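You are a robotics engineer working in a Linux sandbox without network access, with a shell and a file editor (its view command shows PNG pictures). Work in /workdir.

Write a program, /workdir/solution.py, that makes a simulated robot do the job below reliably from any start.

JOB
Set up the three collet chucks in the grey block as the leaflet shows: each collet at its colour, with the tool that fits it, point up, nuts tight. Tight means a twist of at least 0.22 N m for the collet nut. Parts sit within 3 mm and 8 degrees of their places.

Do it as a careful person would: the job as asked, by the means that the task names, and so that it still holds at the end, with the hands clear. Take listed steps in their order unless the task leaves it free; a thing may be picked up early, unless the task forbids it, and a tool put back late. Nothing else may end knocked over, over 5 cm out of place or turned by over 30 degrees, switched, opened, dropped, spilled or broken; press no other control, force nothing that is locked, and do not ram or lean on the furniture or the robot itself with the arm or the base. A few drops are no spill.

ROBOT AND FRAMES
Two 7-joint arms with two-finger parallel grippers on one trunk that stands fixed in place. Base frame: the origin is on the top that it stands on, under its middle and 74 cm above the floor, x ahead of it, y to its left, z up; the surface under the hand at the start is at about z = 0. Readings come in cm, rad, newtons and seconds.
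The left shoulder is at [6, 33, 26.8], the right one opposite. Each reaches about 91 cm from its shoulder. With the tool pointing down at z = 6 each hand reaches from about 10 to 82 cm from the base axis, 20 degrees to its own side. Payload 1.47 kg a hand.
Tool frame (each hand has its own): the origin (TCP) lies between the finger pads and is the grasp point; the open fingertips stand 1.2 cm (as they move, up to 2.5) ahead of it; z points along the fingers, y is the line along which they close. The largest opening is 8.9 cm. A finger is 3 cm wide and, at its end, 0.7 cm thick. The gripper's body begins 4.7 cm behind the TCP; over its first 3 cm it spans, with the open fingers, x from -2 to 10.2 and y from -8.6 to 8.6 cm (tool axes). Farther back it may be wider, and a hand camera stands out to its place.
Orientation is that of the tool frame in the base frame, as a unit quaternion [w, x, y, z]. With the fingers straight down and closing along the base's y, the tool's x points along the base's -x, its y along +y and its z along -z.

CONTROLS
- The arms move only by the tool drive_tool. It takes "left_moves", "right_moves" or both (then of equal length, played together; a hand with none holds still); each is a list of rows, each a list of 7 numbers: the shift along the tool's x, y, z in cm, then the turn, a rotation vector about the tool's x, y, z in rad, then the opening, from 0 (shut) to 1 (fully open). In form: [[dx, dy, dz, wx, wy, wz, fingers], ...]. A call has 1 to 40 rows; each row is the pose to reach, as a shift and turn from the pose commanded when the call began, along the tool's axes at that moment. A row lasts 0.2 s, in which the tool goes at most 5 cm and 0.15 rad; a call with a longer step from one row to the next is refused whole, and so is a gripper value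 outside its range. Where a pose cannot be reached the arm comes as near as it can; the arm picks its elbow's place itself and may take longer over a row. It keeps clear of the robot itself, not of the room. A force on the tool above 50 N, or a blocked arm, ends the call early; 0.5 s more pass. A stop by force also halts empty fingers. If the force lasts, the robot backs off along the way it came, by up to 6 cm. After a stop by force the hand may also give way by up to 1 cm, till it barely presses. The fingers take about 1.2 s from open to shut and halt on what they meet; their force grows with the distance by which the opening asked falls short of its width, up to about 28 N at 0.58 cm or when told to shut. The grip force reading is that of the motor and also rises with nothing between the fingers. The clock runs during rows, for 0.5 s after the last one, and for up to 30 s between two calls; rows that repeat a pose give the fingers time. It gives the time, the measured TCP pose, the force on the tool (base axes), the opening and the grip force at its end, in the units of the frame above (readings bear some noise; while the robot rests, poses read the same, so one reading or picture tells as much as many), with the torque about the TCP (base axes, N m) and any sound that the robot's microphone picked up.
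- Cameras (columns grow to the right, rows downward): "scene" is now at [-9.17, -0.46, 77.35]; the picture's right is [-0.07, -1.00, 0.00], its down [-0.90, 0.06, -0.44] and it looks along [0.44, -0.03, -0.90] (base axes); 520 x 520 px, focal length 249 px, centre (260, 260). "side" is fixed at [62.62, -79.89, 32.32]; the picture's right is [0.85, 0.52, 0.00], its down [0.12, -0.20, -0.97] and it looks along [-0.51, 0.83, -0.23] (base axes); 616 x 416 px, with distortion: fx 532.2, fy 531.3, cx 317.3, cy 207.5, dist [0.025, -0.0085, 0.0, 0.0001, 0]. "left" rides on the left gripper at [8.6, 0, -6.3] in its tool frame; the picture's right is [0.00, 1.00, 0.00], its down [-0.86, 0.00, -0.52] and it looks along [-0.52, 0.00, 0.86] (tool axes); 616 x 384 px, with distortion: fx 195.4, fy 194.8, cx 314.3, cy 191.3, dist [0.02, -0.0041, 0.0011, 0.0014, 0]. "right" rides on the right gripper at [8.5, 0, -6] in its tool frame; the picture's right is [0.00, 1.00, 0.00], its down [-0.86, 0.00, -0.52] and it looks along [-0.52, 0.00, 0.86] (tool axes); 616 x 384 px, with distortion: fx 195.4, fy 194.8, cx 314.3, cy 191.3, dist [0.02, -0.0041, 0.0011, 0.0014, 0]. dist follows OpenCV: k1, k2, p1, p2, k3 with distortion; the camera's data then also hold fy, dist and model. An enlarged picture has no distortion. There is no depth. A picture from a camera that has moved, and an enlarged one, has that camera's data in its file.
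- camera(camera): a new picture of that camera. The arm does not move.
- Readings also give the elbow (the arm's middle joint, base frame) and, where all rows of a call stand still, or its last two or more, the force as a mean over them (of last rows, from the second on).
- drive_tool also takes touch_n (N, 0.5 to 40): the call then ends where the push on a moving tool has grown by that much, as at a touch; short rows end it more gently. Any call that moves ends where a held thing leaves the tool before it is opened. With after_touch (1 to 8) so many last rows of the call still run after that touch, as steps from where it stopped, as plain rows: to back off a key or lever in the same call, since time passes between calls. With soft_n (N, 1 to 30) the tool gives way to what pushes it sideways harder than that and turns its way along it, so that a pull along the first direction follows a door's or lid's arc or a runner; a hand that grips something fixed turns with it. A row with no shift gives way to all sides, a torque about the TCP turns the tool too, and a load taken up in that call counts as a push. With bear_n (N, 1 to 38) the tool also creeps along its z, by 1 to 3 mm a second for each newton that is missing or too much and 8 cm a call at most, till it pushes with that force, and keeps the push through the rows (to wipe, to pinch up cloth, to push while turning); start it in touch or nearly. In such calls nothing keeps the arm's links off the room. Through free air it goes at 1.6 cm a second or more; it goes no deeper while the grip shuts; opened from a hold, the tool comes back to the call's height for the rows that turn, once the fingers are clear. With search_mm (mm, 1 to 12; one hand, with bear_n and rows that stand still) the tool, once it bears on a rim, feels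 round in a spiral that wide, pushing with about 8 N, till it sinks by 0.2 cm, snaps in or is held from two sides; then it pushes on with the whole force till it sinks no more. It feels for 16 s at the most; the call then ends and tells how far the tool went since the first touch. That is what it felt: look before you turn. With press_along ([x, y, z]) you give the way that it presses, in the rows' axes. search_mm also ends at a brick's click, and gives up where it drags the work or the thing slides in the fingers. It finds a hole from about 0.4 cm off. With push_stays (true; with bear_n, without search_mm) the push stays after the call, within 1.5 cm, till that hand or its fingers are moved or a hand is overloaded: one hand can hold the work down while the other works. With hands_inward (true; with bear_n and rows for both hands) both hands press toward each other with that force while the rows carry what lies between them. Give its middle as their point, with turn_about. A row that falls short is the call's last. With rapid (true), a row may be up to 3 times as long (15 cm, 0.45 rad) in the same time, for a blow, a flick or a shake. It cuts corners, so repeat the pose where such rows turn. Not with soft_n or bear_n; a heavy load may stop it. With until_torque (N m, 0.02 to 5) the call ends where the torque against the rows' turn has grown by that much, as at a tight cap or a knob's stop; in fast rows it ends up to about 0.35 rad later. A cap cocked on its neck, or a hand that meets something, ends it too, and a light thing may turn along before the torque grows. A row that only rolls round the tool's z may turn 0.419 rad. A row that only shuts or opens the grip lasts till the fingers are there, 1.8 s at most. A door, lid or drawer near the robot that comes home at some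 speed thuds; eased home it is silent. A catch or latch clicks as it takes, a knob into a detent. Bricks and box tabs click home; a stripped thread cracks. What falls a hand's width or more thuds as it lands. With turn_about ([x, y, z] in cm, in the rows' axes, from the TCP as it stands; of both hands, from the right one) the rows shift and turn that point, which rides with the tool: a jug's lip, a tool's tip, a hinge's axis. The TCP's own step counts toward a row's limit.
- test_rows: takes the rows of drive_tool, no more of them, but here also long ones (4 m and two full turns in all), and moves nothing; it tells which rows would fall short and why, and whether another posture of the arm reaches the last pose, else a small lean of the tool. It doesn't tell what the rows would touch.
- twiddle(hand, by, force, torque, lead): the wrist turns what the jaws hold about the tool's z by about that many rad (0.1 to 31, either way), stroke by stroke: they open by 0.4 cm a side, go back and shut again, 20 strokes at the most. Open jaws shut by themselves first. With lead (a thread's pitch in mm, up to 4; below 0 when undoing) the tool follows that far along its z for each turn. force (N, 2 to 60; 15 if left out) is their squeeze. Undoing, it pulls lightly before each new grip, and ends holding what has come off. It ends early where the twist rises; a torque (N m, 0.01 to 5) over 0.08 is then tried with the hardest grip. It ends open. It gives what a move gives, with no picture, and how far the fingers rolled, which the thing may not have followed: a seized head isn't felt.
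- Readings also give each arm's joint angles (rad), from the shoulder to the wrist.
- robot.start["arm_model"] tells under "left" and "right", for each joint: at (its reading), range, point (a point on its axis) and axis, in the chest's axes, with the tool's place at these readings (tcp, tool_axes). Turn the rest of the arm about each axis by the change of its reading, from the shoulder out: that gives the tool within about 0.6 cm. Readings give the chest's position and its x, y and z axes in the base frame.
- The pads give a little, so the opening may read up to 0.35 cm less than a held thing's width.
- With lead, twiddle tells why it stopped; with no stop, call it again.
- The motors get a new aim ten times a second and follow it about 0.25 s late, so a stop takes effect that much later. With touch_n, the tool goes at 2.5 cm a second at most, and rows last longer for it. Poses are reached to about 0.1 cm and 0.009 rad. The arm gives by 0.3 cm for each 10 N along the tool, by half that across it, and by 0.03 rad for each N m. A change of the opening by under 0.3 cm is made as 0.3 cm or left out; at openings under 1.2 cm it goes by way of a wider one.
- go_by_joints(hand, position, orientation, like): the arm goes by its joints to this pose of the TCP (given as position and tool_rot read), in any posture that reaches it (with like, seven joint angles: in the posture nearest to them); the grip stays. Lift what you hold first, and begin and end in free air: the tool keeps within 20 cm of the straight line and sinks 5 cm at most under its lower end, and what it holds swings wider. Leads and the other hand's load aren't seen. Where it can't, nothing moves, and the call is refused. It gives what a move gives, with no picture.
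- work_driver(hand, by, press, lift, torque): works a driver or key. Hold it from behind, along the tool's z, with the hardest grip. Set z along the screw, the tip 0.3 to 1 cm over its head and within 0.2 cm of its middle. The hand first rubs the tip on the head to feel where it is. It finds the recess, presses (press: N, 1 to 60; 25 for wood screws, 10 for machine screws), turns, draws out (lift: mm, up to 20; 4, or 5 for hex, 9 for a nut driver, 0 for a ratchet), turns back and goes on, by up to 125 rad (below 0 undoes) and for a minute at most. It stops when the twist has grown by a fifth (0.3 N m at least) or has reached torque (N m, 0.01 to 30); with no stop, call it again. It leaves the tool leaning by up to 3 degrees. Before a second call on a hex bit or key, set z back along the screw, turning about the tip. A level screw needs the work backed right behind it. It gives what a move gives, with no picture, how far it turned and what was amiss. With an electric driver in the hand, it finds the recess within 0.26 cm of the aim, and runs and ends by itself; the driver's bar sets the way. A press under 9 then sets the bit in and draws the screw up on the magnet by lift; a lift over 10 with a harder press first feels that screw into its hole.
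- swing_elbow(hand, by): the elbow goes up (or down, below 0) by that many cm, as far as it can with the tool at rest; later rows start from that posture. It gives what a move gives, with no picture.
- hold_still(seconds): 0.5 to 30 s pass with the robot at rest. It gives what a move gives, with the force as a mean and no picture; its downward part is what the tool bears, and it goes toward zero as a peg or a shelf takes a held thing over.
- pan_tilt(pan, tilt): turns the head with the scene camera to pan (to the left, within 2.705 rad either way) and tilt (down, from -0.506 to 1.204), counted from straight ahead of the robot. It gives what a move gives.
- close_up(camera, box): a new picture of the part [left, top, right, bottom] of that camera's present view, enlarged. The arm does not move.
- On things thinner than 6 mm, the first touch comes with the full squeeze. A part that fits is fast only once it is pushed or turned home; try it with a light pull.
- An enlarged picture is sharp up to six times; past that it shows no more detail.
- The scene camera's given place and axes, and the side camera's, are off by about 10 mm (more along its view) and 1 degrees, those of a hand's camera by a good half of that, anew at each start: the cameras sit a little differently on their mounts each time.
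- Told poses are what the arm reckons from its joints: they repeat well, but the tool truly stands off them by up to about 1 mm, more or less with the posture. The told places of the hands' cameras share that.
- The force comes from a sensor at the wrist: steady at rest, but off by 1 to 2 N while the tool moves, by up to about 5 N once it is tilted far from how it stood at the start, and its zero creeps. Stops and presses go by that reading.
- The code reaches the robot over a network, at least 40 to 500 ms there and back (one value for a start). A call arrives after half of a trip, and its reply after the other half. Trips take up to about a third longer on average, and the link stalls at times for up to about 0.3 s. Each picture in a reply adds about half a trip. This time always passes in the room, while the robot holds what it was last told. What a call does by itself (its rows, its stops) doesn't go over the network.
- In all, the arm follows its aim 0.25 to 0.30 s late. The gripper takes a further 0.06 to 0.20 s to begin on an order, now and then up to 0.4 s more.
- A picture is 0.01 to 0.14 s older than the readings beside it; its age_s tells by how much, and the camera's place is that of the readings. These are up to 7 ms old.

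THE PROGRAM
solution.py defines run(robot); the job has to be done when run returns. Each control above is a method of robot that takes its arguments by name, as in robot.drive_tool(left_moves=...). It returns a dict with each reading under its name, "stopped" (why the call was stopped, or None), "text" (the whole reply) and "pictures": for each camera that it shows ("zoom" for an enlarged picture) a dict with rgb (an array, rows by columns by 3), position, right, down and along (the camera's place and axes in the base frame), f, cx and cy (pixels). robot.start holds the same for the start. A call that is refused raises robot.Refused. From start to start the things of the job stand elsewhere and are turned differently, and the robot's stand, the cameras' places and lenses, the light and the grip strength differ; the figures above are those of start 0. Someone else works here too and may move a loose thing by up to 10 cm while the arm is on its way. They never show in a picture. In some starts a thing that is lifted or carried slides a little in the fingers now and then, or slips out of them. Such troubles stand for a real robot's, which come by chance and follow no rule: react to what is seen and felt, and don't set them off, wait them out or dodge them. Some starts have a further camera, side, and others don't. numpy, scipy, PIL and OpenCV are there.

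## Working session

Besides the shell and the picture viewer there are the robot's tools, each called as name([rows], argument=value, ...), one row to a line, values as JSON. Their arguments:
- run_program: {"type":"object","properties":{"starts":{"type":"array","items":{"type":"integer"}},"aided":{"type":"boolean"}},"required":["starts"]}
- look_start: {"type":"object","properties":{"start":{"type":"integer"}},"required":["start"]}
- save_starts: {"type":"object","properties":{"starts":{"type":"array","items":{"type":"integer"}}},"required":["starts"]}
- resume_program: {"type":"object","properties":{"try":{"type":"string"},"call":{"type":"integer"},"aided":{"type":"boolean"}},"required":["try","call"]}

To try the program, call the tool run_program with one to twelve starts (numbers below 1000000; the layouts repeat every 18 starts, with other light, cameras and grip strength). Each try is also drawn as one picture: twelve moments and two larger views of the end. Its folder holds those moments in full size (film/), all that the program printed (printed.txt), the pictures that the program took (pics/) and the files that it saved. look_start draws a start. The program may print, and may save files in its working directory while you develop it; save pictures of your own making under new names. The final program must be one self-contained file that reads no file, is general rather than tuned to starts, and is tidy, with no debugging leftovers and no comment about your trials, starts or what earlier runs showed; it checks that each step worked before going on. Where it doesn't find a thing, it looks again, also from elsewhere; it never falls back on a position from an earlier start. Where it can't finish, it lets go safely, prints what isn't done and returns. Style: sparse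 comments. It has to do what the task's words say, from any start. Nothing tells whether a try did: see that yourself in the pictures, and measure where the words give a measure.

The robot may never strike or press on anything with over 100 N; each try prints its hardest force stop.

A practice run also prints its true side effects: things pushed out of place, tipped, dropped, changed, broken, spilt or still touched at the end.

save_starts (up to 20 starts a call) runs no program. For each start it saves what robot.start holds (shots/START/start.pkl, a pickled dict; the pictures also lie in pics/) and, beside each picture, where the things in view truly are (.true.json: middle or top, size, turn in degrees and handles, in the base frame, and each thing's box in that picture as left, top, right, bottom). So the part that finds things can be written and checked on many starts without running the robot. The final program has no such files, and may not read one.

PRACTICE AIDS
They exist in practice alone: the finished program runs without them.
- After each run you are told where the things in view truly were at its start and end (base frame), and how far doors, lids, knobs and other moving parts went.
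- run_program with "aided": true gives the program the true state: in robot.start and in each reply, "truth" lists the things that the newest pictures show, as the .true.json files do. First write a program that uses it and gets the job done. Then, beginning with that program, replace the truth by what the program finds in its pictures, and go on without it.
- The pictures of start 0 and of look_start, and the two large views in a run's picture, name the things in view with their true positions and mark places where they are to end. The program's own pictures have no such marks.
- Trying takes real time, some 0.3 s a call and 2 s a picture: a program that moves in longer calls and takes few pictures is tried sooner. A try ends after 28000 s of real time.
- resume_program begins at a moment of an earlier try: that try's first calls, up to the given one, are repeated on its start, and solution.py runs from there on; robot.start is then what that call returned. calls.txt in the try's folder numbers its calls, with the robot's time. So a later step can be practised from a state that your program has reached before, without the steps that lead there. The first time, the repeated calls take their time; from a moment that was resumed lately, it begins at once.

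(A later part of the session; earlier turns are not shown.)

run_program(starts=[0,3,6,7,13,16], aided=true)

```text
start 0: the program ran to its end; ended at 942 s after 293 calls; force stops 0; side effects: none; picture: runs/028_start0/film.png
truly, at the start (base frame, cm): collet chuck middle [14.3, 20.5, 4.8], turned -136.0 degrees; red collet middle [25.8, -27.0, 1.7], turned 135.0 degrees; gold drill middle [45.8, -33.1, 4.9], turned -95.0 degrees; collet chuck middle [22.0, 19.7, 4.8], turned 158.0 degrees; blue collet middle [19.3, -36.3, 1.7], turned 56.0 degrees; silver reamer middle [45.4, -37.9, 4.9], turned -95.0 degrees; collet chuck middle [20.7, 10.9, 2.2], turned 33.0 degrees; yellow collet middle [7.5, -14.3, 1.7], turned 96.0 degrees; black tap middle [46.2, -28.4, 4.9], turned -95.0 degrees; collet nut middle [17.9, -19.4, 1.0], turned 176.0 degrees; collet nut middle [37.6, -26.4, 1.0], turned 49.0 degrees; collet nut middle [28.3, -34.3, 1.0], turned -47.0 degrees; collet chuck leaflet middle [53.6, 1.2, 13.3], turned -106.0 degrees; chuck carrier block middle [30.5, 24.0, 2.7], turned -90.0 degrees; drill block middle [45.8, -33.1, 1.5], turned -95.0 degrees
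truly, at the end (base frame, cm): collet chuck middle [27.0, -12.5, 5.4], turned -92.0 degrees; red collet middle [27.0, 2.5, 9.5], turned 148.0 degrees; gold drill middle [27.0, 2.4, 11.0], turned -48.0 degrees; collet chuck middle [27.0, -5.0, 5.4], turned -92.0 degrees; blue collet middle [27.0, -4.9, 9.5], turned 58.0 degrees; silver reamer middle [27.0, -4.9, 11.0], turned -48.0 degrees; collet chuck middle [27.0, 2.5, 5.4], turned 88.0 degrees; yellow collet middle [27.0, -12.5, 9.5], turned 91.0 degrees; black tap middle [27.0, -12.5, 11.0], turned -78.0 degrees; collet nut middle [27.0, 2.5, 10.6], turned -108.0 degrees; collet nut middle [27.0, -5.0, 10.6], turned 62.0 degrees; collet nut middle [27.0, -12.5, 10.6], turned -18.0 degrees
red: the chuck stands too high
All three chucks are set up.

start 3: the program ran to its end; ended at 1144 s after 351 calls; force stops 0; side effects: none; picture: runs/028_start3/film.png
truly, at the start (base frame, cm): collet chuck middle [13.0, -1.0, 4.8], turned -78.0 degrees; red collet middle [10.4, -43.0, 1.7], turned -157.0 degrees; gold drill middle [41.1, -53.5, 4.9], turned -84.0 degrees; collet chuck middle [43.3, -5.3, 4.8], turned 174.0 degrees; blue collet middle [2.4, -60.3, 1.7], turned 170.0 degrees; silver reamer middle [41.6, -58.3, 4.9], turned -84.0 degrees; collet chuck middle [39.1, -22.6, 4.8], turned 92.0 degrees; yellow collet middle [17.1, -41.1, 1.7], turned -111.0 degrees; black tap middle [40.6, -48.7, 4.9], turned -84.0 degrees; collet nut middle [29.7, -37.3, 1.0], turned -92.0 degrees; collet nut middle [33.3, -57.9, 1.0], turned 2.0 degrees; collet nut middle [38.7, -66.2, 1.0], turned -124.0 degrees; chuck carrier block middle [25.5, -1.0, 2.7], turned -90.0 degrees; collet chuck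 leaflet middle [57.4, -37.8, 13.3], turned -86.0 degrees
truly, at the end (base frame, cm): collet chuck middle [22.0, -30.0, 5.4], turned -92.0 degrees; red collet middle [22.0, -22.5, 9.5], turned -90.0 degrees; gold drill middle [22.0, -22.5, 11.0], turned -21.0 degrees; collet chuck middle [22.0, -37.5, 5.4], turned -91.0 degrees; blue collet middle [22.0, -30.0, 9.5], turned -10.0 degrees; silver reamer middle [22.0, -30.0, 11.0], turned -32.0 degrees; collet chuck middle [22.0, -22.5, 5.4], turned 89.0 degrees; yellow collet middle [22.0, -37.5, 9.5], turned -93.0 degrees; black tap middle [22.0, -37.5, 11.0], turned -56.0 degrees; collet nut middle [22.0, -22.4, 10.6], turned -71.0 degrees; collet nut middle [22.0, -30.0, 10.6], turned 103.0 degrees; collet nut middle [22.0, -37.5, 10.6], turned -92.0 degrees
yellow: the yellow collet has to be taken anew for the yellow place
blue: the nut has to be taken anew for the blue place
All three chucks are set up.

start 6: the program ran to its end; ended at 1377 s after 540 calls; force stops 0; side effects: none; picture: runs/028_start6/film.png
truly, at the start (base frame, cm): collet chuck middle [14.9, 21.7, 2.1], turned -119.0 degrees; red collet middle [17.6, -40.6, 1.7], turned 27.0 degrees; gold drill middle [36.7, -33.1, 4.9], turned -72.0 degrees; collet chuck middle [28.4, 6.3, 4.8], turned 23.0 degrees; blue collet middle [17.5, -50.2, 1.7], turned -7.0 degrees; silver reamer middle [38.2, -37.7, 4.9], turned -72.0 degrees; collet chuck middle [32.0, -7.5, 4.8], turned -98.0 degrees; yellow collet middle [4.2, -19.7, 1.7], turned 110.0 degrees; black tap middle [35.2, -28.5, 4.9], turned -72.0 degrees; collet nut middle [28.0, -32.7, 1.0], turned 98.0 degrees; collet nut middle [22.9, -40.7, 1.0],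 turned -6.0 degrees; collet nut middle [26.7, -52.7, 1.0], turned 160.0 degrees; drill block middle [36.7, -33.1, 1.5], turned -72.0 degrees; collet chuck leaflet middle [55.5, -12.3, 13.3], turned -97.0 degrees; chuck carrier block middle [15.4, 7.4, 2.7], turned -81.0 degrees
truly, at the end (base frame, cm): collet chuck middle [22.0, -12.5, 5.4], turned -92.0 degrees; red collet middle [22.0, -12.5, 9.5], turned 84.0 degrees; gold drill middle [22.0, -12.5, 11.0], turned -33.0 degrees; collet chuck middle [22.0, -27.5, 5.4], turned 88.0 degrees; blue collet middle [22.0, -19.9, 9.5], turned 125.0 degrees; silver reamer middle [22.0, -19.9, 11.0], turned -30.0 degrees; collet chuck middle [22.0, -20.0, 5.4], turned -92.0 degrees; yellow collet middle [22.0, -27.5, 9.5], turned 43.0 degrees; black tap middle [22.0, -27.5, 11.0], turned -60.0 degrees; collet nut middle [22.0, -12.5, 10.6], turned 126.0 degrees; collet nut middle [22.0, -19.9, 10.6], turned 41.0 degrees; collet nut middle [22.0, -27.5, 10.6], turned -174.0 degrees
red: the chuck stands too high
red: the chuck stands too high
blue: the chuck stands too high
blue: the chuck stands too high
yellow: the chuck stands too high
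blue: the blue collet slipped out of the fingers
blue: the silver reamer is not where it was
blue: the silver reamer is not where it was
blue: the silver reamer is not where it was
blue: the silver reamer is not where it was
blue: the silver reamer is not where it was
blue: the silver reamer is not where it was
blue: the silver reamer is not where it was
blue: the silver reamer is not where it was
blue: the silver reamer is not where it was
blue: the silver reamer is not where it was
blue: the silver reamer is not where it was
All three chucks are set up.

start 7: the program ran to its end; ended at 1005 s after 367 calls; force stops 0; side effects: none; picture: runs/028_start7/film.png
truly, at the start (base frame, cm): collet chuck middle [37.6, 27.7, 4.8], turned 177.0 degrees; red collet middle [7.1, -24.9, 1.7], turned -93.0 degrees; gold drill middle [39.4, -39.2, 4.9], turned -101.0 degrees; collet chuck middle [32.1, 6.2, 4.8], turned -87.0 degrees; blue collet middle [18.5, -41.9, 1.7], turned 134.0 degrees; silver reamer middle [38.5, -43.9, 4.9], turned -101.0 degrees; collet chuck middle [18.7, 8.4, 2.2], turned -98.0 degrees; yellow collet middle [18.2, -33.4, 1.7], turned -15.0 degrees; black tap middle [40.4, -34.5, 4.9], turned -101.0 degrees; collet nut middle [33.0, -24.3, 1.0], turned 175.0 degrees; collet nut middle [26.4, -31.7, 1.0], turned 99.0 degrees; collet nut middle [33.0, -54.7, 1.0], turned 42.0 degrees; collet chuck leaflet middle [58.0, -7.7, 13.3], turned -92.0 degrees; chuck carrier block middle [25.5, 19.0, 2.7], turned -90.0 degrees; drill block middle [39.4, -39.2, 1.5], turned -101.0 degrees
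truly, at the end (base frame, cm): collet chuck middle [22.0, -17.5, 5.4], turned -92.0 degrees; gold drill middle [22.0, -2.4, 11.0], turned -47.0 degrees; collet chuck middle [22.0, -10.0, 5.4], turned -89.0 degrees; blue collet middle [22.0, -10.0, 9.5], turned -162.0 degrees; silver reamer middle [22.0, -10.0, 11.0], turned -43.0 degrees; collet chuck middle [22.0, -2.5, 5.4], turned -92.0 degrees; yellow collet middle [22.0, -17.5, 9.5], turned 11.0 degrees; black tap middle [22.0, -17.5, 11.0], turned -63.0 degrees; collet nut middle [22.0, -2.5, 10.6], turned -171.0 degrees; collet nut middle [22.0, -10.0, 10.6], turned 134.0 degrees; collet nut middle [22.0, -17.5, 10.6], turned 84.0 degrees
red: the chuck stands too high
red: the chuck stands too high
red: the gold drill stands too high
All three chucks are set up.

start 13: the program ran to its end; ended at 393 s after 176 calls; force stops 0; side effects: none; picture: runs/028_start13/film.png
truly, at the start (base frame, cm): collet chuck middle [43.1, 21.8, 4.8], turned -163.0 degrees; red collet middle [16.6, -25.7, 1.7], turned -105.0 degrees; gold drill middle [42.1, -28.1, 4.9], turned -100.0 degrees; collet chuck middle [35.8, 22.7, 4.8], turned 84.0 degrees; blue collet middle [31.9, -26.1, 1.7], turned -31.0 degrees; silver reamer middle [41.3, -32.8, 4.9], turned -100.0 degrees; collet chuck middle [41.0, 4.5, 4.8], turned -133.0 degrees; yellow collet middle [16.8, -12.7, 1.7], turned 119.0 degrees; black tap middle [42.9, -23.4, 4.9], turned -100.0 degrees; collet nut middle [37.3, -15.4, 1.0], turned 122.0 degrees; collet nut middle [26.2, -30.3, 1.0], turned -60.0 degrees; collet nut middle [19.5, -46.6, 1.0], turned -19.0 degrees; collet chuck leaflet middle [62.9, -15.2, 13.3], turned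 -93.0 degrees; drill block middle [42.1, -28.1, 1.5], turned -100.0 degrees; chuck carrier block middle [30.5, 24.0, 2.7], turned -90.0 degrees
truly, at the end (base frame, cm): collet chuck middle [27.0, -12.5, 5.5], turned -90.0 degrees; red collet middle [27.1, 2.6, 9.5], turned -90.0 degrees; gold drill middle [27.2, 2.6, 11.0], turned -45.0 degrees; collet chuck middle [27.0, -5.0, 5.5], turned 90.0 degrees; blue collet middle [27.0, -4.9, 9.6], turned 1.0 degrees; silver reamer middle [41.3, -32.8, 4.9], turned -92.0 degrees; collet chuck middle [27.0, 2.5, 5.4], turned 90.0 degrees; yellow collet middle [27.1, -12.5, 9.6], turned 135.0 degrees; black tap middle [42.9, -23.4, 4.9], turned -100.0 degrees; collet nut middle [37.3, -15.4, 1.0], turned 122.0 degrees; collet nut middle [26.2, -30.3, 1.0], turned -60.0 degrees; collet nut middle [19.5, -46.6, 1.0], turned -19.0 degrees
blue: the silver reamer slipped out of the fingers
blue: the silver reamer is out of reach
blue: the silver reamer is out of reach
blue: the silver reamer is out of reach
blue: the silver reamer is out of reach
blue: the silver reamer is out of reach
blue: the silver reamer is out of reach
blue: the silver reamer is out of reach
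blue: the silver reamer is out of reach
blue: the silver reamer is out of reach
blue: the silver reamer is out of reach
blue: the silver reamer is out of reach
Stopped: the silver reamer could not be set in at blue.
Not done: nut at red, silver reamer at blue, nut at blue, black tap at yellow, nut at yellow, tightening at red, tightening at blue, tightening at yellow.

start 16: the program ran to its end; ended at 194 s after 95 calls; force stops 0; side effects: none; picture: runs/028_start16/film.png
truly, at the start (base frame, cm): collet chuck middle [43.6, 29.4, 4.8], turned 59.0 degrees; red collet middle [30.3, -33.5, 1.7], turned 109.0 degrees; gold drill middle [47.5, -28.1, 4.9], turned -69.0 degrees; collet chuck middle [48.3, 10.3, 4.8], turned -148.0 degrees; blue collet middle [15.1, -39.0, 1.7], turned 124.0 degrees; silver reamer middle [49.2, -32.6, 4.9], turned -69.0 degrees; collet chuck middle [26.2, 6.9, 2.3], turned -158.0 degrees; yellow collet middle [15.5, -25.9, 1.7], turned 138.0 degrees; black tap middle [45.8, -23.6, 4.9], turned -69.0 degrees; collet nut middle [17.4, -17.5, 1.0], turned -142.0 degrees; collet nut middle [30.8, -28.2, 1.0], turned -73.0 degrees; collet nut middle [35.6, -47.3, 1.0], turned -2.0 degrees; collet chuck leaflet middle [64.0, -13.5, 13.3], turned -90.0 degrees; chuck carrier block middle [30.5, 19.3, 2.7], turned -90.0 degrees; drill block middle [47.5, -28.1, 1.5], turned -69.0 degrees
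truly, at the end (base frame, cm): collet chuck middle [27.0, -10.0, 5.5], turned 91.0 degrees; red collet middle [30.3, -33.5, 1.7], turned 109.0 degrees; gold drill middle [47.5, -28.1, 4.9], turned -69.0 degrees; collet chuck middle [27.0, -2.5, 5.5], turned -91.0 degrees; blue collet middle [15.1, -39.0, 1.7], turned 124.0 degrees; silver reamer middle [49.2, -32.6, 4.9], turned -69.0 degrees; collet chuck middle [26.2, 6.9, 2.3], turned -158.0 degrees; yellow collet middle [15.5, -25.9, 1.7], turned 138.0 degrees; black tap middle [45.8, -23.6, 4.9], turned -69.0 degrees; collet nut middle [17.4, -17.5, 1.0], turned -142.0 degrees; collet nut middle [30.8, -28.2, 1.0], turned -73.0 degrees; collet nut middle [35.6, -47.3, 1.0], turned -2.0 degrees
yellow: a part has been moved
yellow: the chuck is out of reach
yellow: the chuck is out of reach
yellow: the chuck is out of reach
yellow: the chuck is out of reach
yellow: the chuck is out of reach
yellow: the chuck is out of reach
yellow: the chuck is out of reach
yellow: the chuck is out of reach
yellow: the chuck is out of reach
yellow: the chuck is out of reach
yellow: the chuck is out of reach
Stopped: the chuck could not be set in at yellow.
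Not done: red collet at red, gold drill at red, nut at red, blue collet at blue, silver reamer at blue, nut at blue, chuck at yellow, yellow collet at yellow, black tap at yellow, nut at yellow, tightening at red, tightening at blue, tightening at yellow.
```

```bash
cd /workdir; grep -n -B7 -A14 "slipped" runs/028_start13/say.txt | cut -c1-200; echo; grep -B12 -A6 "has been moved" runs/028_start16/say.txt | cut -c1-200; echo;  grep -B7 -A14 "slipped" runs/028_start6/say.txt | cut -c1-200
```

```text
83-[155 p39 310s]  feel False tcp [27.15  2.5  14.64] foot [27.12  2.47  6.69] F [0.1, -0.1, 0.3] w 0.8
84-[158 p40 314s]  SIGHT gold drill sup 0.64 dz -0.18 true-est [-0.03 -0.01  0.18] tilt 1/0.0
85-[158 p40 314s] ===== fill blue 2
86-[160 p40 318s] go approach right [ 41.2 -32.9   8.5] yaw 45 pitch 0 cost 0.0
87-[162 p41 320s] observe eye [ 35. -39.  25.] missing []
88-[164 p42 323s]  refine silver reamer sup 0.73 [ 41.14 -32.97   0.5 ] true-est [ 0.16  0.17 -0.  ] tilt 0/0.0
89-[167 p42 330s] STOPPED drive_tool stopped in row 7 (right hand): the held thing left the tool; the commanded pose is now the measured one 3.6 0.0
90:[168 p42 331s] !! blue: the silver reamer slipped out of the fingers
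91-[172 p42 335s] go look right [ 43.2 -26.6  28.3] yaw 60 pitch 15 cost 0.2
92-[174 p43 337s]  refine grey block sup 0.68 [26.96 -5.5  -0.  ] 
93-[174 p43 337s] observe eye [ 40. -32.  36.] missing []
94-[174 p43 337s] !! blue: the silver reamer is out of reach
95-[174 p43 337s] !! blue: the silver reamer is out of reach
96-[174 p43 337s] !! blue: the silver reamer is out of reach
97-[174 p43 337s] !! blue: the silver reamer is out of reach
98-[174 p43 337s] !! blue: the silver reamer is out of reach
99-[174 p43 337s] !! blue: the silver reamer is out of reach
100-[174 p43 337s] !! blue: the silver reamer is out of reach
101-[174 p43 337s] !! blue: the silver reamer is out of reach
102-[174 p43 337s] !! blue: the silver reamer is out of reach
103-[174 p43 337s] !! blue: the silver reamer is out of reach
104-[174 p43 337s] !! blue: the silver reamer is out of reach

[77 p18 135s]  GRIP prior true-est [ 0.02 -0.02  0.04] tilt 0/0.1 yaw 0.8 | post true-est [ 0.02 -0.02  0.02] tilt 0/0.1 yaw 0.7
[77 p18 135s]  fit grey block sup 0.84 foot [ 27. -10.  -0.] d [0.03 0.06 0.  ] deg [ 0.   0.  -0.2]
[78 p18 144s]  feel False tcp [27.02 -9.96 10.06] foot [26.99 -9.96  0.65] F [0.1, -0.2, -3.1] w 3.0
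[81 p19 147s]  SIGHT chuck sup 0.83 dz 0.01 true-est [-0.01 -0.03  0.07] tilt 1/0.0 yaw 0.5
[81 p19 147s] ===== fill yellow 0
[81 p19 148s] go approach left FAILED
[83 p19 153s] go approach right FAILED
[84 p19 156s] TEST (row 12: joint 2, 7 at its end (1 is at the shoulder); short by 2.5 cm and 2.164 rad; another posture of the arm reaches the last pose)
[85 p19 157s] TEST (row 12: joint 2, 7 at its end (1 is at the shoulder); short by 2.4 cm and 2.164 rad; another posture of the arm reaches the last pose)
[86 p19 157s] TEST (row 1: the arm would meet the robot's body; short by 54.9 cm and 0.803 rad; another posture of the arm reaches the last pose)
[91 p19 162s] go approach right [26.8  5.3  3.8] yaw -69 pitch -1 cost 4.1
[93 p20 165s] observe eye [24. 14. 22.] missing []
[93 p20 165s] !! yellow: a part has been moved
[93 p20 165s] !! yellow: the chuck is out of reach
[93 p20 165s] !! yellow: the chuck is out of reach
[93 p20 165s] !! yellow: the chuck is out of reach
[93 p20 165s] !! yellow: the chuck is out of reach
[93 p20 165s] !! yellow: the chuck is out of reach
[93 p20 166s] !! yellow: the chuck is out of reach

[235 p46 473s]  SIGHT red collet sup 0.97 dz -0.04 true-est [-0.01  0.02  0.09] tilt 0/0.0
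[235 p46 473s] ===== fill blue 1
[237 p46 478s] go approach right [ 17.8 -50.1   5. ] yaw 150 pitch -15 cost 0.9
[239 p47 479s] observe eye [ 26. -55.  21.] missing []
[241 p48 483s]  refine blue collet sup 0.94 [ 17.56 -50.21   0.  ] true-est [-0.06  0.01  0.  ] tilt 0/0.0
[246 p48 490s] STOPPED drive_tool stopped in row 7 (right hand): the held thing left the tool; the commanded pose is now the measured one 8.88 0.0
[246 p48 490s] ['heard: thud']
[247 p48 491s] !! blue: the blue collet slipped out of the fingers
[251 p48 496s] go look right [ 32.3 -33.4  27.6] yaw 90 pitch 15 cost 0.2
[253 p49 498s] observe eye [ 32. -40.  36.] missing []
[257 p49 503s] go approach right [ 33.7 -45.5   3. ] yaw -179 pitch -15 cost 2.9
[259 p50 506s] observe eye [ 44. -46.  19.] missing []
[261 p51 509s]  refine blue collet sup 0.65 [ 30.25 -45.42   1.  ] true-est [-0.05 -0.01 -0.  ] tilt 90/90.0
[267 p51 525s] go insert right [ 23.1 -21.7  12.5] yaw -60 pitch 75 cost 0.4
[268 p52 525s]  fit blue collet sup 0.67 foot [ 22.15 -19.97  13.74] d [0.13 0.01 0.01] deg [-0.1  2.2 -0.2]
[268 p52 525s]  GRIP prior true-est [-0.12  0.04  0.03] tilt 0/0.1 | post true-est [-0.14  0.04  0.02] tilt 0/0.0
[268 p52 525s]  fit stack sup 0.62 foot [ 21.93 -19.91  -0.  ] d [-0.19  0.11 -0.  ] deg [ 0.   0.  -0.1]
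[269 p52 530s]  feel False tcp [ 22.98 -21.71  12.57] foot [ 21.98 -19.99   9.12] F [0.4, -0.2, -0.7] w 1.95
[272 p53 533s]  SIGHT blue collet sup 0.92 dz 0.23 true-est [-0.01  0.   -0.18] tilt 1/0.0
[272 p53 533s] ===== fill yellow 1
[278 p53 540s] go approach right [  4.5 -19.    5.1] yaw -120 pitch -40 cost 2.2
[280 p54 541s] observe eye [ 10. -10.  17.] missing []
```

```bash
cd /workdir && grep -h "SIGHT\|SEARCH" runs/028_start*/say.txt | sed 's/^\[[0-9]* \(p[0-9]*\) [0-9]*s\]/\1/' | cut -c1-170 | sort -k3,4 -s | awk '{print}' | grep -v "collet\|nut" | head -120
```

```text
p48 SEARCH 05] None
p47  SIGHT black tap sup 0.65 dz -0.16 true-est [-0.06  0.07  0.16] tilt 1/0.0
p57  SIGHT black tap sup 0.70 dz 0.16 true-est [ 0.02  0.09 -0.16] tilt 1/0.0
p102  SIGHT black tap sup 0.66 dz -0.39 true-est [0.03 0.04 0.39] tilt 0/0.0
p63  SIGHT black tap sup 0.55 dz -0.06 true-est [-0.04 -0.01  0.06] tilt 1/0.0
p64  SIGHT black tap sup 0.78 dz -0.20 true-est [ 0.02 -0.03  0.2 ] tilt 1/0.0
p10  SIGHT chuck sup 0.71 dz 0.93 true-est [ 0.04 -0.06 -0.05] tilt 1/0.0 yaw 0.7
p11  SIGHT chuck sup 0.72 dz 0.68 true-est [ 0.01 -0.07  0.2 ] tilt 1/0.0 yaw 1.1
p13  SIGHT chuck sup 0.69 dz 0.01 true-est [-0.02  0.03  0.07] tilt 1/0.0 yaw 3.4
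p17  SIGHT chuck sup 0.84 dz -0.03 true-est [-0.   -0.12  0.11] tilt 1/0.0 yaw -1.9
p21  SIGHT chuck sup 0.72 dz 0.03 true-est [-0.03 -0.08  0.05] tilt 0/0.0 yaw 0.2
p11  SIGHT chuck sup 0.85 dz 0.06 true-est [-0.   -0.09  0.02] tilt 1/0.0 yaw -1.5
p20  SIGHT chuck sup 0.80 dz 0.00 true-est [ 0.06 -0.01  0.08] tilt 1/0.0 yaw -4.0
p24  SIGHT chuck sup 0.74 dz -0.05 true-est [ 0.01 -0.01  0.13] tilt 1/0.0 yaw -0.1
p15  SIGHT chuck sup 0.78 dz -0.01 true-est [0.02 0.03 0.09] tilt 0/0.0 yaw -0.6
p19  SIGHT chuck sup 0.83 dz 0.01 true-est [-0.01 -0.03  0.07] tilt 1/0.0 yaw 0.5
p19  SIGHT chuck sup 0.76 dz -0.05 true-est [0.04 0.02 0.13] tilt 1/0.0 yaw -3.0
p23  SIGHT chuck sup 0.72 dz 0.02 true-est [0.07 0.03 0.06] tilt 1/0.0 yaw -0.2
p27  SIGHT chuck sup 0.82 dz 0.01 true-est [0.02 0.09 0.07] tilt 0/0.0 yaw -0.7
p16  SIGHT chuck sup 0.72 dz 0.88 true-est [ 0.02 -0.03  0.  ] tilt 0/0.0 yaw -5.7
p17  SIGHT chuck sup 0.76 dz 0.86 true-est [ 0.07 -0.04  0.02] tilt 0/0.0 yaw -22.6
p19  SIGHT chuck sup 0.71 dz 0.88 true-est [0.01 0.11 0.  ] tilt 0/0.0 yaw -0.6
p20  SIGHT chuck sup 0.73 dz 0.86 true-est [0.02 0.14 0.02] tilt 0/0.0 yaw -1.1
p22  SIGHT chuck sup 0.78 dz 0.03 true-est [-0.04  0.05  0.05] tilt 0/0.0 yaw 2.6
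p26  SIGHT chuck sup 0.71 dz 0.81 true-est [-0.04  0.02  0.07] tilt 0/0.0 yaw 59.1
p27  SIGHT chuck sup 0.64 dz 0.79 true-est [-0.05  0.02  0.09] tilt 0/0.0 yaw 59.1
p28  SIGHT chuck sup 0.65 dz 0.78 true-est [-0.04 -0.02  0.1 ] tilt 0/0.0 yaw 41.7
p30  SIGHT chuck sup 0.70 dz 0.84 true-est [-0.04  0.01  0.04] tilt 0/0.0 yaw 6.6
p31  SIGHT chuck sup 0.64 dz 0.78 true-est [-0.03 -0.01  0.1 ] tilt 0/0.0 yaw -0.4
p32  SIGHT chuck sup 0.65 dz 0.77 true-est [-0.01  0.03  0.11] tilt 0/0.0 yaw -0.7
p34  SIGHT chuck sup 0.73 dz -0.05 true-est [-0.06  0.02  0.13] tilt 1/0.0 yaw -0.7
p38  SIGHT chuck sup 0.75 dz 0.94 true-est [ 0.03 -0.09 -0.06] tilt 0/0.0 yaw 0.8
p39  SIGHT chuck sup 0.69 dz 1.17 true-est [-0.02 -0.04 -0.29] tilt 0/0.0 yaw -66.2
p40  SIGHT chuck sup 0.58 dz 0.77 true-est [-0.04 -0.06  0.11] tilt 0/0.0 yaw -14.8
p42  SIGHT chuck sup 0.69 dz 0.02 true-est [-0.05 -0.01  0.06] tilt 0/0.0 yaw -0.4
p18  SIGHT chuck sup 0.72 dz 0.92 true-est [ 0.11  0.03 -0.04] tilt 0/0.0 yaw -15.0
p19  SIGHT chuck sup 0.64 dz 0.88 true-est [ 0.03 -0.    0.  ] tilt 0/0.0 yaw -14.3
p20  SIGHT chuck sup 0.65 dz 0.72 true-est [-0.01 -0.02  0.16] tilt 0/0.0 yaw 80.7
p22  SIGHT chuck sup 0.68 dz 0.72 true-est [ 0.09 -0.17  0.16] tilt 0/0.0 yaw -27.5
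p23  SIGHT chuck sup 0.80 dz 0.80 true-est [-0.03 -0.1   0.08] tilt 0/0.0 yaw 0.9
p25  SIGHT chuck sup 0.81 dz -0.05 true-est [ 0.   -0.04  0.13] tilt 1/0.0 yaw -2.2
p29  SIGHT chuck sup 0.82 dz -0.04 true-est [ 0.02 -0.03  0.12] tilt 1/0.0 yaw -4.7
p33  SIGHT chuck sup 0.78 dz -0.10 true-est [0.06 0.   0.18] tilt 1/0.0 yaw 0.3
p37  SIGHT gold drill sup 0.60 dz -0.15 true-est [ 0.01 -0.03  0.15] tilt 0/0.0
p38  SIGHT gold drill sup 0.55 dz 0.03 true-est [-0.01 -0.02 -0.03] tilt 0/0.0
p39  SIGHT gold drill sup 0.55 dz 0.05 true-est [-0.06  0.01 -0.05] tilt 0/0.0
p40  SIGHT gold drill sup 0.64 dz -0.18 true-est [-0.03 -0.01  0.18] tilt 1/0.0
p47  SIGHT gold drill sup 0.60 dz -0.14 true-est [0.07 0.07 0.24] tilt 1/0.0
p48  SIGHT gold drill sup 0.55 dz 0.04 true-est [0.08 0.06 0.06] tilt 1/0.0
p49  SIGHT gold drill sup 0.00 dz -0.00 true-est [0.08 0.06 0.1 ] tilt 1/0.0
p61  SIGHT gold drill sup 0.61 dz -0.10 true-est [-0.06  0.02  0.1 ] tilt 0/0.0
p49  SIGHT gold drill sup 0.50 dz 0.46 true-est [-0.06 -0.04 -0.46] tilt 4/0.0
p50  SIGHT gold drill sup 0.62 dz 0.46 true-est [ 0.03  0.11 -0.46] tilt 4/0.0
p51  SIGHT gold drill sup 0.44 dz 0.40 true-est [-0.07 -0.02 -0.4 ] tilt 4/0.0
p53  SIGHT gold drill sup 0.60 dz -0.06 true-est [-0.07 -0.05  0.06] tilt 1/0.0
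p54  SIGHT gold drill sup 0.48 dz 0.11 true-est [-0.09 -0.04 -0.11] tilt 1/0.0
p55  SIGHT gold drill sup 0.46 dz -0.08 true-est [-0.04 -0.03  0.08] tilt 1/0.0
p43  SIGHT silver reamer sup 0.77 dz 0.03 true-est [-0.11  0.07 -0.03] tilt 1/0.0
p53  SIGHT silver reamer sup 0.82 dz -0.02 true-est [-0.01  0.11  0.02] tilt 0/0.0
p98  SIGHT silver reamer sup 0.78 dz -0.10 true-est [0.01 0.09 0.1 ] tilt 0/0.0
p59  SIGHT silver reamer sup 0.82 dz 0.04 true-est [-0.05  0.02 -0.04] tilt 1/0.0
```

```bash
cd /workdir && ls && wc -l src/*.py
```

```text
__pycache__
build.sh
cal.pkl
col.pkl
dbg.py
dev.py
dev_old.py
ed.py
fake.py
fing.pkl
g1.py
g10.py
g11.py
g12.py
g13.py
g14.py
g15.py
g16.py
g2.py
g3.py
g4.py
g5.py
g6.py
g7.py
g8.py
g9.py
held.py
lg.py
logmont.py
lst.py
m0.py
m1.py
m1b.py
m2.py
m3.py
mont.py
mounts.pkl
off.py
old
only_survey.py
pics
ro.py
runs
shots
solution.py
src
start0
t1.py
t2.py
t3.py
t4.py
t5.py
v
x_base.py
  138 src/a_geom.py
   98 src/b_kin.py
  379 src/c_hand.py
  157 src/d_see.py
  130 src/e_shapes.py
  220 src/f_fit.py
  195 src/g_world.py
  568 src/h_job.py
 1885 total
```

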